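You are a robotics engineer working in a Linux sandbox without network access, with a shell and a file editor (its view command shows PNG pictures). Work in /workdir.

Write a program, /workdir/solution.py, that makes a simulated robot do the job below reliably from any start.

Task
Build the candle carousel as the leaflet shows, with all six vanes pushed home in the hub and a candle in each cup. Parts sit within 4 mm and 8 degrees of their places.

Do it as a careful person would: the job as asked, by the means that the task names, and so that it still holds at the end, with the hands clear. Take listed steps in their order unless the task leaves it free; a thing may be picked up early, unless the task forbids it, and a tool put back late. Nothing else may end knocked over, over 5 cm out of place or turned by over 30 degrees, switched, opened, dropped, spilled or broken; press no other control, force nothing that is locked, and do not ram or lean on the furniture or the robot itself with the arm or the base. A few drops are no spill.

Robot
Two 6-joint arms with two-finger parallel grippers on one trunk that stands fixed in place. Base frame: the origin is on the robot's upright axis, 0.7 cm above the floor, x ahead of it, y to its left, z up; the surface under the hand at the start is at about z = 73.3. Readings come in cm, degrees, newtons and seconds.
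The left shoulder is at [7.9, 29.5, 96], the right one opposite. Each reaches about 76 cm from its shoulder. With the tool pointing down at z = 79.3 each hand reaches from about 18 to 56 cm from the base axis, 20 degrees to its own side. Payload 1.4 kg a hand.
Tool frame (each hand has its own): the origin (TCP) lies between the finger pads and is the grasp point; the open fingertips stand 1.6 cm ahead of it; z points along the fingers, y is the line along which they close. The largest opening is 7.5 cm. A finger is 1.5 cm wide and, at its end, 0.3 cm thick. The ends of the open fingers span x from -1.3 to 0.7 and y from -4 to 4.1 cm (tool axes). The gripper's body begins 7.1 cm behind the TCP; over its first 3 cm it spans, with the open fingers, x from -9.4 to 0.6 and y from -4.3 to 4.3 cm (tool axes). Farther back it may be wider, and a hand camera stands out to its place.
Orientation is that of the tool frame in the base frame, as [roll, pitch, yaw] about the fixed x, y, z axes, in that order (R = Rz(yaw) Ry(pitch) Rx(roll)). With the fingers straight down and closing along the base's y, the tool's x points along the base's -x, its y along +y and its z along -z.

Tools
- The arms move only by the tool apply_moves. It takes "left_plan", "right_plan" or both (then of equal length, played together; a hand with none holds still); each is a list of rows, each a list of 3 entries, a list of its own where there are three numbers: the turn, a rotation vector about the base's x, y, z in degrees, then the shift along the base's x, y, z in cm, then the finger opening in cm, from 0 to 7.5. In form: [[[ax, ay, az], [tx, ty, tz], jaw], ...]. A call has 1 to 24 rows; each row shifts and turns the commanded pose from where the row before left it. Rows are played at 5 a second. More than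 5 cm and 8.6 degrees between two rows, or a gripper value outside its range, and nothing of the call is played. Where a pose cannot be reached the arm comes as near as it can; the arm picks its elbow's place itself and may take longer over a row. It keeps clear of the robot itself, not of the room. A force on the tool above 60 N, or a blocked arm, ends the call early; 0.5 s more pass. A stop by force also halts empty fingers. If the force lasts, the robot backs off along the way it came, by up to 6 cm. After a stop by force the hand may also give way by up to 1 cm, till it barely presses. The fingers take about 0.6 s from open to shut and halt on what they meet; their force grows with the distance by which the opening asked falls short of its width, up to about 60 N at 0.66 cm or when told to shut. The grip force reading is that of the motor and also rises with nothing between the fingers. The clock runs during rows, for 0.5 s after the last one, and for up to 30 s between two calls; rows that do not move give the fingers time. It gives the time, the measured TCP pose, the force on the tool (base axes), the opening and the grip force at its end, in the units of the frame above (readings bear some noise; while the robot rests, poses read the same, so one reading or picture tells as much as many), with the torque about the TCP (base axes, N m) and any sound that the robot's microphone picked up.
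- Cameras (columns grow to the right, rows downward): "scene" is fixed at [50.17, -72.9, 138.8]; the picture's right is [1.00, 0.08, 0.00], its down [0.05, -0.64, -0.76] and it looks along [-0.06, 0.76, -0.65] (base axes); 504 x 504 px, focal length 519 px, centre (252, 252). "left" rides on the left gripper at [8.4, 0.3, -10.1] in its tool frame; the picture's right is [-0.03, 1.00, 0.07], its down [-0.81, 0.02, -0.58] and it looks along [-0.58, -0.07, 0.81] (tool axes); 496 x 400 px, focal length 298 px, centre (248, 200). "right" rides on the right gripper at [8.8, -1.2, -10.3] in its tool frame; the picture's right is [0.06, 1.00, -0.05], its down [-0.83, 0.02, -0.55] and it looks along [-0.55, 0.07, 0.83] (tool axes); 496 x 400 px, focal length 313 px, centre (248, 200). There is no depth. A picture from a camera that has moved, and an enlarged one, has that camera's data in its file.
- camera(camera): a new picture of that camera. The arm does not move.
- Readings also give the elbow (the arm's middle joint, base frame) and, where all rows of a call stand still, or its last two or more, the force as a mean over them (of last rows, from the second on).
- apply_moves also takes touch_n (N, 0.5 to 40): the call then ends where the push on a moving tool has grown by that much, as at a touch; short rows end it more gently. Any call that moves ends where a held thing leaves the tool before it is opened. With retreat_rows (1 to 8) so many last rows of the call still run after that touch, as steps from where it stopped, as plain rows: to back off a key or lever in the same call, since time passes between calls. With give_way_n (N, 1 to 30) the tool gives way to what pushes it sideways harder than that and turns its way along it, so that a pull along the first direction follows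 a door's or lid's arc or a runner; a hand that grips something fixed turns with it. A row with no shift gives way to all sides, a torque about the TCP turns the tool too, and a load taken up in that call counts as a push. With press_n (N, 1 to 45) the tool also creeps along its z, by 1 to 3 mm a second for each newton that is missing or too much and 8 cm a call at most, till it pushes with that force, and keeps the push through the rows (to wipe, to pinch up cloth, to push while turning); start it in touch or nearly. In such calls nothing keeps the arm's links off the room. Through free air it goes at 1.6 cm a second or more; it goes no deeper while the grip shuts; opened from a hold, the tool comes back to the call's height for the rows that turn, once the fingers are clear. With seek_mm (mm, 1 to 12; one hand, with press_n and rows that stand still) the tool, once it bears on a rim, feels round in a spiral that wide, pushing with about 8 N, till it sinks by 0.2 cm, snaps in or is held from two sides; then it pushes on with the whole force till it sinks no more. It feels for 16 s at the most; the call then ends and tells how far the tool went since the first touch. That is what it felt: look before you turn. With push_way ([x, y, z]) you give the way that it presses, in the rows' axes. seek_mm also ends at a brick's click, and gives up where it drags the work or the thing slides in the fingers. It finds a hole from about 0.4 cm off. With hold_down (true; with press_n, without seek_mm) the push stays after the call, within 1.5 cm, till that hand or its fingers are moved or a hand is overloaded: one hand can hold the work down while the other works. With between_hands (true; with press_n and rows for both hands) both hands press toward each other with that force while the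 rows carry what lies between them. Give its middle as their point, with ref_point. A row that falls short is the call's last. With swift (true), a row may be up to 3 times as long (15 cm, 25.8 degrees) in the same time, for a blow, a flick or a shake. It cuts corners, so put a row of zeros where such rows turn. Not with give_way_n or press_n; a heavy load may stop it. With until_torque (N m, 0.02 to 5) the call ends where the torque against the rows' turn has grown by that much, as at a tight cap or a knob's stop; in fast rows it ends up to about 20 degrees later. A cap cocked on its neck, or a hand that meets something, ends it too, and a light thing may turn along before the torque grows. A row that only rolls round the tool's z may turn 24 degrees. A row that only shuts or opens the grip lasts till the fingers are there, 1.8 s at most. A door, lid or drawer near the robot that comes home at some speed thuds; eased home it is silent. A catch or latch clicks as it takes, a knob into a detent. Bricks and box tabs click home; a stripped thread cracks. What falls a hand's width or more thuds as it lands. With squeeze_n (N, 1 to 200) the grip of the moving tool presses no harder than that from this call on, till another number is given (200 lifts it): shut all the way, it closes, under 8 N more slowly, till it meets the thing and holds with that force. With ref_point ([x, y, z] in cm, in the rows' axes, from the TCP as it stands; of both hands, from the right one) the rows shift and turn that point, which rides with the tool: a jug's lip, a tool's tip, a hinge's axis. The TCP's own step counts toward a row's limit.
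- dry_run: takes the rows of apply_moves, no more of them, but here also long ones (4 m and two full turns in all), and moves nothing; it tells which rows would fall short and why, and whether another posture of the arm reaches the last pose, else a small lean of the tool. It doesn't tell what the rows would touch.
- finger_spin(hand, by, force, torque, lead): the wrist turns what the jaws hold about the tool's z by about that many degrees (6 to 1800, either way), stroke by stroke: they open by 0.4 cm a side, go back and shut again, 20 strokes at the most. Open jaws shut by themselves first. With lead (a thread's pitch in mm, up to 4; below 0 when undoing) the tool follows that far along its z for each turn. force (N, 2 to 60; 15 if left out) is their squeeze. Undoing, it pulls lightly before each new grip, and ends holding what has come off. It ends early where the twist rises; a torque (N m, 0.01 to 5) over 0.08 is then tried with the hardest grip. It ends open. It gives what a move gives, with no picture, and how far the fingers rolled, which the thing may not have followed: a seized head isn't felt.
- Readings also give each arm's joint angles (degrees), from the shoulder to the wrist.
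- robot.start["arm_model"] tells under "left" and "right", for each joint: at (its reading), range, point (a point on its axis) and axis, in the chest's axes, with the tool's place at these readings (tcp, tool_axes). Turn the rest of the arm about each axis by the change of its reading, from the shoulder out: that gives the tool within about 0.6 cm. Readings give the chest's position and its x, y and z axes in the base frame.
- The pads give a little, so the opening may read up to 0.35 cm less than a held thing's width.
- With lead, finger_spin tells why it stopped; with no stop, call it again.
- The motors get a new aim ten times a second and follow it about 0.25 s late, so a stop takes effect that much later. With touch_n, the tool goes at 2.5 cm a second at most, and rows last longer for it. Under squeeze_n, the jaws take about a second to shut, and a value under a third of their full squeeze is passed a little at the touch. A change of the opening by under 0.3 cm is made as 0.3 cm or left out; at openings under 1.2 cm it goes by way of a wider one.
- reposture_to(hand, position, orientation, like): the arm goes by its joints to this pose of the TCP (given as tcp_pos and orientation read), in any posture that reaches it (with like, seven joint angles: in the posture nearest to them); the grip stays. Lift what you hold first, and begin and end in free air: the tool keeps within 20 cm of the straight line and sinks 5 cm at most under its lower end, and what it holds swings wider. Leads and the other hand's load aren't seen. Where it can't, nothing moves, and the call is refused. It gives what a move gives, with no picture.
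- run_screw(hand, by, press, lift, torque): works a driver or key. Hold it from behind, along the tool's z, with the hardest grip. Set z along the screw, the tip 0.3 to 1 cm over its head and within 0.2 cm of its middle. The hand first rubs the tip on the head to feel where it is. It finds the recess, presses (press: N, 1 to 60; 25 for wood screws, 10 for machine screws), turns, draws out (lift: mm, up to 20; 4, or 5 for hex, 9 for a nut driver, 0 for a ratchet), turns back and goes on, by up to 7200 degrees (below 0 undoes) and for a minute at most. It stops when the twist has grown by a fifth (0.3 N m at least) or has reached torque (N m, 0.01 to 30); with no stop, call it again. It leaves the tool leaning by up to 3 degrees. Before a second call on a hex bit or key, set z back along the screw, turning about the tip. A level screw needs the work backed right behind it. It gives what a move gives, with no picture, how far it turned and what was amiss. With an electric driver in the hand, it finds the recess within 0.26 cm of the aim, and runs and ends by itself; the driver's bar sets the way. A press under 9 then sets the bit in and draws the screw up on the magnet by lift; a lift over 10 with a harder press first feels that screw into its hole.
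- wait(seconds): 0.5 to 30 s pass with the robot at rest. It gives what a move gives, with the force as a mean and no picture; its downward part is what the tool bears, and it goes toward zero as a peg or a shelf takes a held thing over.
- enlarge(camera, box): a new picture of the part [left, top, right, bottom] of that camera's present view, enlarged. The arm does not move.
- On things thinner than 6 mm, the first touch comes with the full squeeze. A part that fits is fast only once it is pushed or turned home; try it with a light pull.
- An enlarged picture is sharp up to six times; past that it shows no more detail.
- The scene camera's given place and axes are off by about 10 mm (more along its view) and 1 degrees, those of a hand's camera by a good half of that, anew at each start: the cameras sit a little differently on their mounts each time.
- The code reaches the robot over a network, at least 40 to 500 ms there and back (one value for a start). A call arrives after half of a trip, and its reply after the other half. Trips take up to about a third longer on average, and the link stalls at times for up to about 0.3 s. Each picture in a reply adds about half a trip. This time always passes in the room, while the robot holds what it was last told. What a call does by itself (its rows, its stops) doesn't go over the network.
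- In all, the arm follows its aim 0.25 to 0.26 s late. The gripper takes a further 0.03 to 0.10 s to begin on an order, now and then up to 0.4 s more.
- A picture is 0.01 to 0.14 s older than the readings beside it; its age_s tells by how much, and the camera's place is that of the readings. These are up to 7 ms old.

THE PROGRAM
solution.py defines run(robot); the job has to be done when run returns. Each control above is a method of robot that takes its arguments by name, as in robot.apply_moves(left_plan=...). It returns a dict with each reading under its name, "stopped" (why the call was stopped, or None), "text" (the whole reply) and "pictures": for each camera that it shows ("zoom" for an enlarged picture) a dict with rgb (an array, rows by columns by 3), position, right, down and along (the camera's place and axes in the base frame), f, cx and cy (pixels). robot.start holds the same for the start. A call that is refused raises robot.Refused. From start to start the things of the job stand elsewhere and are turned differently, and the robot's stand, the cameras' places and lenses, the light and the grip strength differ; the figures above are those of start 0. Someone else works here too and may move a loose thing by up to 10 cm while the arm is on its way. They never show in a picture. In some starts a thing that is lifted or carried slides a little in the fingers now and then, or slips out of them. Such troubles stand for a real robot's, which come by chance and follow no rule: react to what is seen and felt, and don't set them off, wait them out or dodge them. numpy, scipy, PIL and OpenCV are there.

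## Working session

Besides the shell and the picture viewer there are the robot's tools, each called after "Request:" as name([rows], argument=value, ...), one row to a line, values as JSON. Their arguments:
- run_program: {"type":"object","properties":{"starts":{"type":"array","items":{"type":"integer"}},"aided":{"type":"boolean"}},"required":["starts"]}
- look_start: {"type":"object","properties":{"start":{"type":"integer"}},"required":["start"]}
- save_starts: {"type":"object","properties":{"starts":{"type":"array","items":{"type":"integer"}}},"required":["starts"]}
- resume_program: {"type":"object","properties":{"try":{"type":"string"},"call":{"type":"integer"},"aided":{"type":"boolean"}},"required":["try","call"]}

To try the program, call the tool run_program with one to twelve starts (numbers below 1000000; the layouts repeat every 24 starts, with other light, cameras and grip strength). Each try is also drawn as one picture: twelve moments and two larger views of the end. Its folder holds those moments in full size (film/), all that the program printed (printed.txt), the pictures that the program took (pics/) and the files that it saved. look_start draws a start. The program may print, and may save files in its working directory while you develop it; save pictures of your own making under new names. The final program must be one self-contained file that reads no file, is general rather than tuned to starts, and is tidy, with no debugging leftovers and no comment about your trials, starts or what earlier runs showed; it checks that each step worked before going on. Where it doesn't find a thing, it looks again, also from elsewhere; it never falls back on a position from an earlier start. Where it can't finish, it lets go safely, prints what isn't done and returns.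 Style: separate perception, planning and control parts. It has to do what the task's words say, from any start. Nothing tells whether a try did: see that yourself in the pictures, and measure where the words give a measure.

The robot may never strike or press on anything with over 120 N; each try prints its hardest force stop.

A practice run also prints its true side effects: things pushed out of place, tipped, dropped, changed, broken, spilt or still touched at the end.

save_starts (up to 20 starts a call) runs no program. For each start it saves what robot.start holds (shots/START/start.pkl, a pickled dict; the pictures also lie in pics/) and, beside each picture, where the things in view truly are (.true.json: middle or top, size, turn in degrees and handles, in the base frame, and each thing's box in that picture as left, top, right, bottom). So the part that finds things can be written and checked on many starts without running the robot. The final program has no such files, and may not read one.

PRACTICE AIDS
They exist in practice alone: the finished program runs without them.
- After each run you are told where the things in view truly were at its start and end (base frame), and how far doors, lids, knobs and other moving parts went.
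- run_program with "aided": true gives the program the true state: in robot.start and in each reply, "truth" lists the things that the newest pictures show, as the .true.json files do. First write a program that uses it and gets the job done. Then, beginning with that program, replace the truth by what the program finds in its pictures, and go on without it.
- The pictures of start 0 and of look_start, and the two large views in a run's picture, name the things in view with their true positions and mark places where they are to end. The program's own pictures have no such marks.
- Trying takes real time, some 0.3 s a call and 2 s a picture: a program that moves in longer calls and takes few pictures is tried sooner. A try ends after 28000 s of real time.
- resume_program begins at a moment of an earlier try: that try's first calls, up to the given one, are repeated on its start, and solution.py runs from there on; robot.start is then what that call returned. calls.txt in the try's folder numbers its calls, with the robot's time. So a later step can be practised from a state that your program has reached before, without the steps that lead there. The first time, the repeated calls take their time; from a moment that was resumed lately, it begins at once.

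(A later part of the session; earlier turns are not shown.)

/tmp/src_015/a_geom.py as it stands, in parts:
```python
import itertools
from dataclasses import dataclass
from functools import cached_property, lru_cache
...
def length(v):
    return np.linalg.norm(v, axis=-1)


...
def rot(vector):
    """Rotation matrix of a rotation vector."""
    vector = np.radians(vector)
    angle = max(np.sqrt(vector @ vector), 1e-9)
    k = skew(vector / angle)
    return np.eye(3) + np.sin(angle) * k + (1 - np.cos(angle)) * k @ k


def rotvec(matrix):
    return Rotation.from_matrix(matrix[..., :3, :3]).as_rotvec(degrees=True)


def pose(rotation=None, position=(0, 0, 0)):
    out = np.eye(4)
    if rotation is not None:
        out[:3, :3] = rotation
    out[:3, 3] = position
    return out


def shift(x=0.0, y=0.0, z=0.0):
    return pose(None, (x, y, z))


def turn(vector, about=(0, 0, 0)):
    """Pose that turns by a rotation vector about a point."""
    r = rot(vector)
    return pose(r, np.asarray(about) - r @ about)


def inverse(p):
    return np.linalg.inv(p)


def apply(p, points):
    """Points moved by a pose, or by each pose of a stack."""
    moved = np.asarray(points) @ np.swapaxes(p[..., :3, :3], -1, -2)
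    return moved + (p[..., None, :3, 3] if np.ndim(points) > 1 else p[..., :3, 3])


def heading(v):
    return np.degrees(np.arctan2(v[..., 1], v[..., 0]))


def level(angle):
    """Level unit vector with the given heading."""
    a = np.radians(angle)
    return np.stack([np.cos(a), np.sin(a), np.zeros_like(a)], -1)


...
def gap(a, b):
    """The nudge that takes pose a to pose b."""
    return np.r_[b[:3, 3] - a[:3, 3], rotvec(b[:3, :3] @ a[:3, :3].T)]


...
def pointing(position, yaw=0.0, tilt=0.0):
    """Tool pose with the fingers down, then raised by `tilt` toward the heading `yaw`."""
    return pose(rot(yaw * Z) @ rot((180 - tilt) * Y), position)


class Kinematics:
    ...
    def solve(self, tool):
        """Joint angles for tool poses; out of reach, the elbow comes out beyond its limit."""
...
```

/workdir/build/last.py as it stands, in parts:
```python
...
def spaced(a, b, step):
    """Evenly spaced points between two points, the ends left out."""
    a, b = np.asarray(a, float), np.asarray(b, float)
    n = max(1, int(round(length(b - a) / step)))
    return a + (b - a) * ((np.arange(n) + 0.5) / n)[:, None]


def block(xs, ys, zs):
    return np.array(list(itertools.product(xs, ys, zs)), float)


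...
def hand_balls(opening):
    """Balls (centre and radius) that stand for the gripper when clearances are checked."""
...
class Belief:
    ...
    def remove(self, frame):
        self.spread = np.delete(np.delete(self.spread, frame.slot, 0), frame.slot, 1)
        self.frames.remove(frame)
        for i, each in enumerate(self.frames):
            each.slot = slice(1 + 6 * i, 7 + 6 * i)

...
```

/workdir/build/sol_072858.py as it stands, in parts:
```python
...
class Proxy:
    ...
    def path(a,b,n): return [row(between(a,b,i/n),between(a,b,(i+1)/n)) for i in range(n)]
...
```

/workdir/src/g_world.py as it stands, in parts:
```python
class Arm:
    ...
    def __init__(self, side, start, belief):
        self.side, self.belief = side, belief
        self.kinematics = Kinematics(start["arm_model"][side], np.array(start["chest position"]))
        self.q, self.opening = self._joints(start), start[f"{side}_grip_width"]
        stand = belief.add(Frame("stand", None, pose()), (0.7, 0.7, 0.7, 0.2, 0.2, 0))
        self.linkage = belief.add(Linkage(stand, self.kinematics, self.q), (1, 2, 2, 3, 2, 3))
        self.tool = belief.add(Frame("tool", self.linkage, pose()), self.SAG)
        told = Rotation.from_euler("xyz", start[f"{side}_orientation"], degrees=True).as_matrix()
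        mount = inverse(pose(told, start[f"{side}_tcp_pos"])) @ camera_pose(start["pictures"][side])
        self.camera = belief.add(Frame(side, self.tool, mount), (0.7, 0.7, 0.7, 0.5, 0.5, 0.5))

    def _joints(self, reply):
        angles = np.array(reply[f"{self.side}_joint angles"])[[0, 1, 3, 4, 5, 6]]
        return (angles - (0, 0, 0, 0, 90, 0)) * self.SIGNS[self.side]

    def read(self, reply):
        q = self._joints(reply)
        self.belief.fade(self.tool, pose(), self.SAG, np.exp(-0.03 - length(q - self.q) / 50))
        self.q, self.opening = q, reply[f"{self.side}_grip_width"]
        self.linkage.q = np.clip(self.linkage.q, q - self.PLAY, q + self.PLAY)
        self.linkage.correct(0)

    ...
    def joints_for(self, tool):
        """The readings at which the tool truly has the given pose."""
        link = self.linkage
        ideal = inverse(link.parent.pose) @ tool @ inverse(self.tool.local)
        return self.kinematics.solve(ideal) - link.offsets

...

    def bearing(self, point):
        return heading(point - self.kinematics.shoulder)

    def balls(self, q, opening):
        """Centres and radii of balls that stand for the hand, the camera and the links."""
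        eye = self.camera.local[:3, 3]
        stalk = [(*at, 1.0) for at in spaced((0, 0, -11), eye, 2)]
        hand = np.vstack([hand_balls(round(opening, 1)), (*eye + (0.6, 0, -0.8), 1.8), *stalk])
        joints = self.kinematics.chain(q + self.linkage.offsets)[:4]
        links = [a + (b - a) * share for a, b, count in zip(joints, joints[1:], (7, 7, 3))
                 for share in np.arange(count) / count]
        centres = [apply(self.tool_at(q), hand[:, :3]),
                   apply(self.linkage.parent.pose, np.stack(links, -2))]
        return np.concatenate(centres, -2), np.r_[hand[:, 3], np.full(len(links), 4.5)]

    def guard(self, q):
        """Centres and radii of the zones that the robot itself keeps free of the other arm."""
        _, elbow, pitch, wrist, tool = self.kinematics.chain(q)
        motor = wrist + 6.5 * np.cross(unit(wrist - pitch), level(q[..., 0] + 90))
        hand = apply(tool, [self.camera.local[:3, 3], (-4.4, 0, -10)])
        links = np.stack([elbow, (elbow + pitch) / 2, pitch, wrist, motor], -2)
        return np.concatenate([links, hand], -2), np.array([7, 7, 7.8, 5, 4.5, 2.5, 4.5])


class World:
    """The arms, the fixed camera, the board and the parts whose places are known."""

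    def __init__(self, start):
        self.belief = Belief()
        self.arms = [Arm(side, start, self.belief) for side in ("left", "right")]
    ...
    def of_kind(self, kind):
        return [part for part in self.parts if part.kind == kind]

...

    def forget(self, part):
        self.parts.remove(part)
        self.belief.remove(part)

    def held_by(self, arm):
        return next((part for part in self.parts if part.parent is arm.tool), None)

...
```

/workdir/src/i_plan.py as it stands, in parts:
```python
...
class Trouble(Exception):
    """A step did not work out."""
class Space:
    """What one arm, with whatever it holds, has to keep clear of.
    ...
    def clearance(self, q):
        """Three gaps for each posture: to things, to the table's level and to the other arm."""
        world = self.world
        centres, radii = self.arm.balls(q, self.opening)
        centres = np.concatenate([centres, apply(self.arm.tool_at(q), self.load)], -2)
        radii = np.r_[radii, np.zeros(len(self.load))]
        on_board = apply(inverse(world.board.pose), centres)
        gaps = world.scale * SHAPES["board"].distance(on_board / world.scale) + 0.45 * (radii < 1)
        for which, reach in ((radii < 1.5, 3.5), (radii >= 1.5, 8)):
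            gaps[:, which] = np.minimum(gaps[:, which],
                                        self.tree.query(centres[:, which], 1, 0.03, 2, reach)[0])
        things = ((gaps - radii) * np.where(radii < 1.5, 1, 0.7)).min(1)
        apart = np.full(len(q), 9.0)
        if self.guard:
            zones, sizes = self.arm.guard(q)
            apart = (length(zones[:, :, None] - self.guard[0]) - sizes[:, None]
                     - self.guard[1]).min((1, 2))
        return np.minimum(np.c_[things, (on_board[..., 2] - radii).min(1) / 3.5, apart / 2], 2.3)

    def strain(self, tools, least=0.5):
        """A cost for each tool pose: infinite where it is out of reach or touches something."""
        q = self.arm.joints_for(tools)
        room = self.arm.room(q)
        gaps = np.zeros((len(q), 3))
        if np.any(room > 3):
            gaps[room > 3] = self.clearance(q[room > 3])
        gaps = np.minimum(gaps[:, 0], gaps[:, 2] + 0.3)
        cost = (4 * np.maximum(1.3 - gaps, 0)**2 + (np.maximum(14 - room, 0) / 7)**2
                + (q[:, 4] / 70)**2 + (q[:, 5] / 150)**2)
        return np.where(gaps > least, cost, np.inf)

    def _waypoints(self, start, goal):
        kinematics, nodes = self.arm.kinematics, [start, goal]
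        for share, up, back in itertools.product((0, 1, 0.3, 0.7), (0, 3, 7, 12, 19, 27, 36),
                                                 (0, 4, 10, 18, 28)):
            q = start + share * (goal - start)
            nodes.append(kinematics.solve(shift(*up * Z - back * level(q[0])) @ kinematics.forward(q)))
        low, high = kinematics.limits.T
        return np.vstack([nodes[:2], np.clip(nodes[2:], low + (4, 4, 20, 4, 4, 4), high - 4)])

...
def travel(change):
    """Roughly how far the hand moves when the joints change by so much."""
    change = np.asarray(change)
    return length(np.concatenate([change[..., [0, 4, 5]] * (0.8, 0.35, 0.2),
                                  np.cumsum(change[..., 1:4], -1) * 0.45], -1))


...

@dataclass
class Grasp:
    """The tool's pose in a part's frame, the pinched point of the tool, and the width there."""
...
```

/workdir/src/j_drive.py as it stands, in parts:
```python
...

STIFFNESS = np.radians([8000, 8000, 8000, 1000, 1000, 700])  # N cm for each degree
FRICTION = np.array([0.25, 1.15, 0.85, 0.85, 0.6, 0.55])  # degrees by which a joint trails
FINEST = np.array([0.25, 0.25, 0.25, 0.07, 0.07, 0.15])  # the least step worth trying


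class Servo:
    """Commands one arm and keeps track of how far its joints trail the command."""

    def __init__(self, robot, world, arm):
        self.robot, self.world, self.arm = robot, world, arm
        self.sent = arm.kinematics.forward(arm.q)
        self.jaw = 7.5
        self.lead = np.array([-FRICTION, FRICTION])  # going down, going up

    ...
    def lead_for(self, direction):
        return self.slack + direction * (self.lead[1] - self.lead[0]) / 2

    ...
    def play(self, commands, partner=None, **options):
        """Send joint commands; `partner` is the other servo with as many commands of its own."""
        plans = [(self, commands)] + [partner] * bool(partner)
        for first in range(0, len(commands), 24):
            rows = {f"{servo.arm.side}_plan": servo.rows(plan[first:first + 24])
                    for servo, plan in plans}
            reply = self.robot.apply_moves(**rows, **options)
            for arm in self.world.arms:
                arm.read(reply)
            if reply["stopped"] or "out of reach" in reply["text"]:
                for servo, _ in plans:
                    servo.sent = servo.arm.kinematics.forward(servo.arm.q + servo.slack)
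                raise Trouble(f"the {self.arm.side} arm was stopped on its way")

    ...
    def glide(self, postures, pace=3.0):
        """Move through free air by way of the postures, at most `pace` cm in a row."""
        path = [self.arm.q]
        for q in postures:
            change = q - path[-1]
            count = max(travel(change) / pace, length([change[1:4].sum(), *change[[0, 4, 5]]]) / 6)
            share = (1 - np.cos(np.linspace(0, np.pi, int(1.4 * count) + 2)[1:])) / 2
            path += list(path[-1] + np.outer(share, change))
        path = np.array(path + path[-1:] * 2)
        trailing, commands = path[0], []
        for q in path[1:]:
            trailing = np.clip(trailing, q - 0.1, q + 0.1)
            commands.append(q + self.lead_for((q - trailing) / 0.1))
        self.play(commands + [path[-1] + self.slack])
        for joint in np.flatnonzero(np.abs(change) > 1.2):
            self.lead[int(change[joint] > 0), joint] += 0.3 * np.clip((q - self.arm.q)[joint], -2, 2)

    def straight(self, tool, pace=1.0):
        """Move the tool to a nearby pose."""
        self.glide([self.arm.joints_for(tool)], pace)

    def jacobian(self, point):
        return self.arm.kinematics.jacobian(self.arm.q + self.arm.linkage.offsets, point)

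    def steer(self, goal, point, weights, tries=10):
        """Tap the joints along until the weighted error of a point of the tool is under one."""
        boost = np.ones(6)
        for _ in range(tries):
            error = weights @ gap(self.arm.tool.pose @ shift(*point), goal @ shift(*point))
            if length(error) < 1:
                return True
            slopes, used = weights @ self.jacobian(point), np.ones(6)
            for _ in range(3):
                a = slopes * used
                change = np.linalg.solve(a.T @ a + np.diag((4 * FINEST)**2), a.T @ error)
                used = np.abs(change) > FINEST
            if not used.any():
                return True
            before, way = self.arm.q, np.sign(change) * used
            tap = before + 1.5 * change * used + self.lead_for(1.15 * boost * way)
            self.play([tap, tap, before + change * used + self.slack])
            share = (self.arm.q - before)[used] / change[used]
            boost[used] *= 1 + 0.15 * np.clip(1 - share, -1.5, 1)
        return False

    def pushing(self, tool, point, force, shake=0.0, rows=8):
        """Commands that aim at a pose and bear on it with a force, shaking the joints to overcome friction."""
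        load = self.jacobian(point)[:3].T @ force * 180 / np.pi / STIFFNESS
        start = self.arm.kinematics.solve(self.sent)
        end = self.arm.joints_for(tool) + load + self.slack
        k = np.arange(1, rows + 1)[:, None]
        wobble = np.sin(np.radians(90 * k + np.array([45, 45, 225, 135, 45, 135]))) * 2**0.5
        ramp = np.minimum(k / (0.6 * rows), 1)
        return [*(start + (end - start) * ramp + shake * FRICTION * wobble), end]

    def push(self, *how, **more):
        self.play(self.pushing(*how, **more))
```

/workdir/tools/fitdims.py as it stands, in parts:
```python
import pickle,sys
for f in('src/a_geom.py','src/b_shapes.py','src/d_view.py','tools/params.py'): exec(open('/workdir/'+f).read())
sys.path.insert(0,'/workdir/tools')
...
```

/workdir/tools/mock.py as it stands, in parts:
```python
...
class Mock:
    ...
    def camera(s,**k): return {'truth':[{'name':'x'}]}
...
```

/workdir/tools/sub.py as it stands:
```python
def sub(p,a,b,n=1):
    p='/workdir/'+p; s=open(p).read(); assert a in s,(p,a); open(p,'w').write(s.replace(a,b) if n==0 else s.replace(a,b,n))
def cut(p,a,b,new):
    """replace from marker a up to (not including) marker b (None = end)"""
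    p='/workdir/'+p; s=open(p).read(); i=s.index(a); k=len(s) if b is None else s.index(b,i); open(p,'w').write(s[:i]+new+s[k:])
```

```bash
cd /workdir; cp -r src build/src_0840
cat > /tmp/ed.py <<'E'
exec(open('/workdir/tools/sub.py').read())
# ---- world
sub('src/g_world.py','''        self.q, self.opening = self._joints(start), start[f"{side}_grip_width"]
''','''        self.q, self.opening = self._joints(start), start[f"{side}_grip_width"]
        self.outward = np.sign(self.kinematics.shoulder[1])
        self.flex = np.zeros(6)
        self.grasp = None
''')
sub('src/g_world.py','''np.clip(self.linkage.q, q - self.PLAY, q + self.PLAY)''','''np.clip(self.linkage.q, q - self.flex - self.PLAY, q - self.flex + self.PLAY)''')
cut('src/g_world.py','    def bearing(self, point)','        joints = self.kinematics.chain','''    def awkwardness(self, q):
        """A cost for each posture, infinite where it is out of reach."""
        room = self.room(q)
        cost = (np.maximum(14 - room, 0) / 7)**2 + (q[..., 4] / 70)**2 + (q[..., 5] / 150)**2
        return np.where(room > 3, cost, np.inf)

    def bearing(self, point):
        return heading(point - self.kinematics.shoulder)

    def hand(self, opening):
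        """Balls (centre and radius) that stand for the gripper and its camera."""
        eye = self.camera.local[:3, 3]
        stalk = [(*at, 1.0) for at in spaced((0, 0, -11), eye, 2)]
        return np.vstack([hand_balls(round(opening, 1)), (*eye + (0.6, 0, -0.8), 1.8), *stalk])

    def balls(self, q, opening):
        """Centres and radii of balls that stand for the whole arm."""
        hand = self.hand(opening)
''')
sub('src/g_world.py','''np.array([7, 7, 7.8, 5, 4.5, 2.5, 4.5])
''','''np.array([7, 7, 7.8, 5, 4.5, 2.5, 4.5])


def spacing(centres, radii, other_centres, other_radii):
    """The least gap between two sets of balls."""
    distances = length(centres[..., :, None, :] - other_centres[..., None, :, :])
    return (distances - radii[:, None] - other_radii).min((-2, -1))
''')
sub('src/g_world.py','''    def forget(self, part):
        self.parts.remove(part)
''','''    def forget(self, part):
        for child in [other for other in self.parts if other.parent is part]:
            self.forget(child)
        self.parts.remove(part)
''')
# ---- planning
sub('src/i_plan.py','''        apart = np.full(len(q), 9.0)
        if self.guard:
            zones, sizes = self.arm.guard(q)
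            apart = (length(zones[:, :, None] - self.guard[0]) - sizes[:, None]
                     - self.guard[1]).min((1, 2))
''','''        apart = spacing(*self.arm.guard(q), *self.guard) if self.guard else np.full(len(q), 9.0)
''')
cut('src/i_plan.py','''        room = self.arm.room(q)
        gaps = np.zeros''','    def _waypoints','''        cost, gaps = self.arm.awkwardness(q), np.zeros((len(q), 3))
        lowest = apply(tools, [(-9, 0, -7), self.arm.camera.local[:3, 3]])[..., 2].min(1)
        hopeful = np.isfinite(cost) & (lowest > self.world.board.pose[2, 3])
        if hopeful.any():
            gaps[hopeful] = self.clearance(q[hopeful])
        gaps = np.minimum(gaps[:, 0], gaps[:, 2] + 0.3)
        return np.where(gaps > least, cost + 4 * np.maximum(1.3 - gaps, 0)**2
                        + 20 * np.maximum(0.5 - gaps, 0), np.inf)

''')
cut('src/i_plan.py','@dataclass\nclass Grasp',None,'')
open('/workdir/src/i_tasks.py','w').write('''def spins(axis, step, about=(0, 0, 0)):
    return np.array([turn(angle * axis, about) for angle in range(0, 360, step)])


# The turns of a part that leave it just as well in its seat.
ROUND = spins(Z, 12)
SYMMETRIES = {"turntable": ROUND, "candle": ROUND, "post": ROUND, "hub": ROUND,
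              "bridge": np.vstack(spins(Z, 180)[:, None] @ spins(X, 180, BRIDGE_THICKNESS / 2 * Z)),
              "vane": spins(X, 180)}


@dataclass(eq=False)
class Seat:
    """Where a part belongs, at unit size: its pose on the host, how deep it goes in, and the
    way in, in the part's axes."""
    kind: str
    host: str
    local: np.ndarray
    depth: float
    way: np.ndarray
    part: Frame = None
    done: bool = False

    def home(self, world):
        host = world.of_kind(self.host)[0]
        return host.pose @ pose(self.local[:3, :3], world.scale * self.local[:3, 3])

    def direction(self, world):
        return self.home(world)[:3, :3] @ self.way

    def nearest(self, world, place):
        """Of the equally good poses in the seat, the one turned least from the given pose."""
        symmetries = SYMMETRIES[self.kind]
        homes = self.home(world) @ symmetries
        home = homes[length(rotvec(inverse(homes) @ place)).argmin()]
        return home @ turn(rotvec(inverse(home) @ place) * Z) if symmetries is ROUND else home

    def errors(self, world, part):
        """How far a part is short of home, how far beside the way in, and how far askew."""
        error, way = gap(part.pose, self.nearest(world, part.pose)), self.direction(world)
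        return np.array([error[:3] @ way, length(np.cross(error[:3], way)), length(error[3:])])

    def engages(self, world, part):
        return np.all(np.abs(self.errors(world, part)) < (min(self.depth, 1.3) - 0.45, 0.4, 8))

    def holds(self, world, part):
        return np.all(np.abs(self.errors(world, part)) < (0.3, 0.35, 6))


def leaflet():
    """The seats in the order of the leaflet."""
    foot = PLATE_TOP - POST_SHOULDERS[0]
    return [
        Seat("turntable", "base", shift(z=TURNTABLE_REST), PIN_TOP - TURNTABLE_REST, -Z),
        *(Seat("candle", "base", shift(*cup + CUP_FLOOR * Z), CUP_TOP - CUP_FLOOR, -Z)
          for cup in CUPS[[3, 1, 2, 0]]),
        *(Seat("post", "base", shift(x, 0, foot), POST_SHOULDERS[0], -Z)
          for x in (POST_SPACING, -POST_SPACING)),
        Seat("bridge", "base", shift(z=foot + POST_SHOULDERS[1]), 5.5, -Z),
        Seat("hub", "turntable", shift(z=SHAFT_TOP - HUB_BORE), HUB_BORE, -Z),
        *(Seat("vane", "hub", side @ shift(HUB_FLAT - TENON, 0, HUB_THICKNESS / 2), TENON, -X)
          for side in spins(Z, 60)),
    ]


@dataclass(eq=False)
class Hold:
    """A way to pinch a part: the spot, the width there, how far the fingertips may reach past it,
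    and the tool's least, best and greatest tilt. Unless `facing` turns it, the tool comes from
    above and closes along y. A hold with `sides` of its own is not fit for seating the part."""
    spot: tuple
    width: float
    depths: tuple
    tilts: tuple
    cost: float = 0.0
    facing: np.ndarray = None
    sides: np.ndarray = None

    def grasps(self, kind, scale):
        least, best, most = self.tilts
        for depth, tilt in itertools.product(self.depths, range(least, most + 1, 5)):
            pinch = np.array([0.1 - 0.36 * depth, 0, 1.68 - 0.93 * depth])
            local = (pose(self.facing, scale * np.array(self.spot)) @ pointing(0, 0, tilt)
                     @ shift(*-pinch))
            cost = self.cost + min(((tilt - best) / 30)**2, abs(tilt - best) / 30)
            sides = SYMMETRIES[kind] if self.sides is None else self.sides
            yield Grasp(self, sides @ local, pinch, scale * self.width,
                        cost + 4 * (max(self.depths) - depth))


@dataclass(eq=False)
class Grasp:
    """The tool's pose in a part's frame (a stack of poses until one is chosen), the pinched point
    of the tool, and the width there."""
    hold: Hold
    local: np.ndarray
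    pinch: np.ndarray
    width: float
    cost: float

    @property
    def opening(self):
        return min(self.width + 2.2, 7.5)


LOW = (0.2, 0.45, 0.9)
HOLDS = {
    "turntable": [Hold((0, 0, 15), 0.56, (1.2,), (-10, 20, 90)),
                  Hold((0, 0, 9), 1.44, (1.2,), (-110, 20, 110), 1)],
    "candle": [Hold((0, 0, 3.3), 1.74, (0.6, 1.2), (-60, 20, 70)),
               Hold((0, 0, 1), 1.74, (0.6,), (90, 180, 270), sides=ROUND)],
    "post": [Hold((0, 0, 13), 1.64, (1.2,), (-10, 20, 90)),
             Hold((0, 0, 8), 1.6, (0.6, 1.2), (-100, 20, 100), 2)],
    "bridge": [*(Hold((x, 0, 0.55), 2.49, LOW[:2], (-10, 20, 45), cost)
                 for x, cost in ((0, 0), (-3.5, 1), (3.5, 2))),
               *(Hold((x, -0.4, 0.55), 1.15, (1.2,), (-20, 10, 40), cost, rot(90 * X))
                 for x, cost in ((-3.3, 1), (3.3, 0)))],
    "hub": [Hold((0, 0, 3.83), 1.56, (0.7,), (-100, 20, 100)),
            Hold((0, 0, 1.13), 5, (1.2,), (-180, 180, 180), 1, rot(30 * Z), spins(Z, 60))],
    "vane": [Hold((9.05, 0, 0), 0.12, (1.2,), (10, 15, 20), 0, rot(117 * X) @ rot(90 * Y)),
             *(Hold((x, 0, 0), 1.25, LOW, (-15, 5, 25), cost + abs(x - 2.75), rot(yaw * Z),
                    spins(X, 15)) for x in (2.75, 1.8, 3.3) for yaw, cost in ((180, 0), (0, 0.5)))],
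}
# The mounted hub is steadied by two of its flats, between the vanes and near their plane.
STEADYING = Hold(1.05 * level(210) + 1.58 * Z, 5, (0.3,), (65, 65, 65), 0, rot(30 * Z), spins(Z, 60))
RELAY_COST = 4.0


def plan_picks(world, part, bound):
    """Ways to pick a part up (cost, arm and grasp), while their holds cost less than `bound()`."""
    spaces = lru_cache(lambda arm, opening: Space(world, arm, opening, None))
    for arm in world.arms:
        if part is world.held_by(arm):
            yield 0.0, arm, replace(arm.grasp, local=inverse(part.local))
            return
    for grasp in sorted(all_grasps(world, part.kind), key=lambda g: g.cost):
        for arm in world.arms * int(grasp.cost < bound()):
            tools = part.pose @ grasp.local
            cost = 12 * tools[:, 2, 1]**2 + arm.awkwardness(arm.joints_for(shift(z=5) @ tools)) / 4
            cost[cost > 3] = np.inf
            if np.isfinite(cost).any():
                cost[cost <= 3] += spaces(arm, grasp.opening).strain(tools[cost <= 3], 0.2)
            if np.isfinite(cost).any():
                yield grasp.cost + cost.min(), arm, replace(grasp, local=grasp.local[cost.argmin()])


def all_grasps(world, kind):
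    return [grasp for hold in HOLDS[kind] for grasp in hold.grasps(kind, world.scale)]


def plan_home(world, arm, part, grasp, seat):
    """The cost of seating a part from above with a grasp, and the part's best pose in the seat."""
    space = Space(world, arm, grasp.width + 1.2, None, [part])
    homes = seat.home(world) @ SYMMETRIES[part.kind]
    tools, cost = homes @ grasp.local, np.zeros(len(homes))
    for stage in (shift(z=seat.depth + 1.5) @ tools, tools, tools @ shift(z=-4)):
        usable = np.isfinite(cost)
        if usable.any():
            cost[usable] = np.maximum(cost[usable], 1.5 * space.strain(stage[usable]))
    return cost.min(), homes[cost.argmin()]


@dataclass
class Station:
    """Tool poses for pushing a vane in: where its hand waits, and where the other holds the hub;
    and the heading of the socket between them."""
    standby: np.ndarray
    steady: np.ndarray
    facing: float


def plan_station(world, arm, grasp):
    """The cost of pushing a vane home with a grasp, and the station at which both arms' joints
    give least under that push."""
    holder, centre = world.other(arm), world.of_kind("hub")[0].pose[:3, 3]
    steadying = next(STEADYING.grasps("hub", world.scale)).local[0 if arm.outward < 0 else -1]
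    socket = world.scale * np.array([HUB_FLAT, 0, HUB_THICKNESS / 2])
    best = np.inf, None
    for facing, twin in itertools.product(arm.outward * np.arange(90, 166, 5), SYMMETRIES["vane"]):
        hub = pose(rot(facing * Z), centre)
        pushing, steady = hub @ shift(*socket) @ twin @ grasp.local, hub @ turn(180 * Z) @ steadying
        standby, cost = shift(*4 * level(facing) + 5 * Z) @ pushing, 0.0
        for each, tool in ((arm, pushing), (arm, standby), (holder, steady)):
            q = each.joints_for(tool)
            give = deflection(each, q, apply(inverse(tool) @ hub, socket), 40 * level(facing))
            cost += each.awkwardness(q) / 2 + (np.abs(give).max() / 20)**4
        cost += 0.3 * (pushing[2, 0] < 0)
        if cost < best[0]:
            best = cost, Station(standby, steady, facing)
    return best


def plan_meeting(world, giver, part, given, grasp):
    """Where one hand, holding a part as `given`, can pass it to the other: the giver's posture and
    the taker's grasp, or None."""
    taker, height = world.other(giver), world.board.pose[2, 3]
    sides = grasp.local[::len(grasp.local) // 10 + 1]
    own, other = giver.hand(given.opening), taker.hand(grasp.opening)
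    sides = sides[spacing(apply(given.local, own[:, :3]), own[:, 3],
                          apply(sides, other[:, :3]), other[:, 3]) > 0.5]
    if not len(sides):
        return None
    places = np.array([shift(*at) for at in block((28, 36, 44), range(-24, 25, 12), (13, 22, 32))])
    tools = np.vstack(places[:, None] @ [
        pointing(height * Z, -giver.outward * yaw, tilt) @ turn(spin * Z)
        for yaw, tilt, spin in block(range(0, 121, 30), (15, 35, 55, 80), range(0, 360, 20))])
    q = giver.joints_for(tools)
    tools, q = tools[giver.room(q) > 10], q[giver.room(q) > 10]
    p, back = (taker.joints_for(tools[:, None] @ inverse(given.local) @ sides @ shift(z=-step))
               for step in (0, 5))
    cost = giver.awkwardness(q) + travel(q - giver.q) / 40 + (tools[:, 2, 3] - height) / 15
    cost = cost[:, None] + np.maximum(taker.awkwardness(p), taker.awkwardness(back))
    cost += travel(p - taker.q) / 40
    order = np.argsort(cost.ravel())[:min(np.isfinite(cost).sum(), 1500)]
    i, k = np.unravel_index(order, cost.shape)
    apart = np.flatnonzero(spacing(*giver.guard(q[i]), *taker.guard(p[i, k])) > 3.5)
    spaces = Space(world, giver, given.opening, None), Space(world, taker, grasp.opening, None, [part])
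    for n in apart[:300]:
        postures = q[i[n], None], np.array([p[i[n], k[n]], back[i[n], k[n]]])
        if all(space.clearance(some).min() > 2 for space, some in zip(spaces, postures)):
            return q[i[n]], replace(grasp, local=sides[k[n]])
    return None


@dataclass
class Fetch:
    """Which hand takes which part how, and the grasps with which the other is to take it over."""
    cost: float = np.inf
    part: Frame = None
    arm: Arm = None
    grasp: Grasp = None
    relay: Grasp = None


def plan_fetch(world, parts, seat):
    """The cheapest way to get one of the parts into a hand that can seat it."""
    def seating(arm, part, grasp):
        if seat.kind == "vane":
            return plan_station(world, arm, grasp)[0]
        return plan_home(world, arm, part, grasp, seat)[0]

    @lru_cache
    def ending(arm, hold):
        return min(((grasp.cost + seating(arm, parts[0], replace(grasp, local=grasp.local[0])), grasp)
                    for grasp in hold.grasps(seat.kind, world.scale) if grasp.cost < 3),
                   key=lambda option: option[0])

    def bound():
        return min(best.cost, min((pick[0] for pick in picks.values()), default=np.inf)
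                   + RELAY_COST * (seat.kind != "vane"))

    best, picks = Fetch(), {}
    for part in parts:
        for cost, arm, grasp in plan_picks(world, part, bound):
            if cost < picks.get((part, arm, grasp.hold), (np.inf,))[0]:
                picks[part, arm, grasp.hold] = cost, grasp
            if grasp.hold.sides is None and cost < best.cost:
                best = min(best, Fetch(cost + seating(arm, part, grasp), part, arm, grasp),
                           key=lambda fetch: fetch.cost)
    for (part, arm, _), (cost, grasp) in sorted(picks.items(), key=lambda item: item[1][0]):
        for hold in HOLDS[seat.kind]:
            if hold.sides is None and part is not seat.part and cost + RELAY_COST < best.cost:
                more, relay = ending(world.other(arm), hold)
                if (cost + RELAY_COST + more < best.cost
                        and plan_meeting(world, arm, part, grasp, relay)):
                    best = Fetch(cost + RELAY_COST + more, part, arm, grasp, relay)
    if best.part is None:
        raise Trouble(f"there is no way to grasp a {seat.kind}")
    return best


''')
sub('src/a_geom.py','import dataclass','import dataclass, replace')
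# ---- drive
sub('src/j_drive.py','''STIFFNESS = np.radians([8000, 8000, 8000, 1000, 1000, 700])  # N cm for each degree
''','')
sub('src/g_world.py','''def spacing(''','''def deflection(arm, q, point, force):
    """How far each joint must be led, in degrees, for a point of the tool to exert a force."""
    return arm.kinematics.jacobian(q + arm.linkage.offsets, point)[:3].T @ force / arm.STIFFNESS


def spacing(''')
sub('src/g_world.py','''    SAG = (''','''    STIFFNESS = np.array([8000, 8000, 8000, 1000, 1000, 700]) * np.radians(1)**2
    SAG = (''')
sub('src/j_drive.py','''# the least step worth trying
''','''# the least step worth trying
FLEX = 0.075  # the share of a joint's lead by which its link bends besides
MOST_LEAD = 24.0  # beyond this, the robot takes the arm for blocked
''')
sub('src/j_drive.py','''            for arm in self.world.arms:
                arm.read(reply)
            if reply["stopped"] or "out of reach" in reply["text"]:
                for servo, _ in plans:
''','''            stopped = reply["stopped"] or "out of reach" in reply["text"]
            for arm in self.world.arms:
                arm.flex = arm.flex * (not stopped)
                arm.read(reply)
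            if stopped:
                for servo, _ in plans:
''')
cut('src/j_drive.py','''            share = (1 - np.cos''','    def straight','''            path += list(path[-1] + np.outer(eased(int(1.4 * count) + 1), change))
        self.follow(path[1:])
        for joint in np.flatnonzero(np.abs(change) > 1.2):
            self.lead[int(change[joint] > 0), joint] += 0.3 * np.clip((q - self.arm.q)[joint], -2, 2)

    def follow(self, path):
        """Pass through one posture in each row."""
        trailing, commands = self.arm.q, []
        for q in (*path, path[-1], path[-1]):
            trailing = np.clip(trailing, q - 0.1, q + 0.1)
            commands.append(q + self.lead_for((q - trailing) / 0.1))
        self.play(commands + [path[-1] + self.slack])

''')
sub('src/j_drive.py','''class Servo:''','''def eased(count):
    """Shares of a way, up to the whole, that start and end gently."""
    return (1 - np.cos(np.linspace(0, np.pi, count + 1)[1:])) / 2


class Servo:''')
sub('src/j_drive.py','''            if not used.any():
                return True
''','''            if not used.any() or boost.max() > 1.9:
                return not used.any()
''')
cut('src/j_drive.py','    def pushing(',None,'''    def strength(self, point, way):
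        """The greatest force that a point of the tool can exert in a direction."""
        return MOST_LEAD / np.abs(deflection(self.arm, self.arm.q, point, way)).max()

    def pushing(self, tool, point, force, shake, rows):
        """Commands that aim at a pose and bear on it with a force, shaking off the friction."""
        load = deflection(self.arm, self.arm.q, point, force)
        self.arm.flex = FLEX * load
        start = self.arm.kinematics.solve(self.sent)
        end = self.arm.joints_for(tool) + self.arm.flex + load + self.slack
        k = np.arange(1, rows + 1)[:, None]
        wobble = np.sin(np.radians(90 * k + np.array([45, 45, 225, 135, 45, 135]))) * 2**0.5
        ramp = np.minimum(k / (0.6 * rows), 1)
        return [*(start + (end - start) * ramp + shake * FRICTION * wobble), end]


''')
E
python /tmp/ed.py; ls src; grep -n "def draw" -A10 tools/draw.py | head -20
```

```text
a_geom.py
b_shapes.py
c_kit.py
d_view.py
e_fit.py
f_belief.py
g_world.py
h_eyes.py
i_plan.py
i_tasks.py
j_drive.py
k_job.py
1:def draw(eyes,view,camera,parts=None,colour=(0,255,0),im=None):
2-    w=eyes.world
3-    if im is None: im=np.ascontiguousarray(view.rgb[:,:,::-1])
4-    for p in (w.parts if parts is None else parts):
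5-        sh,sc=(SHAPES[p.kind],w.scale) if p.kind!='tool' else (hand_shape([a for a in w.arms if a.tool is p][0].opening),1)
6-        m=Matcher(view,sh,inverse(camera.pose)@p.pose,sc,np.eye(7),eyes.cover(camera,p) if p.kind!='tool' else None)
7-        o=m.visible(np.zeros(7),250)
8-        if len(o[0]):
9-            for u,v in np.round(m.trace(np.zeros(7),o)[0]).astype(int): im[v,u]=colour
10-    return im
11-def kind_of(name): return name.split()[-1]
```

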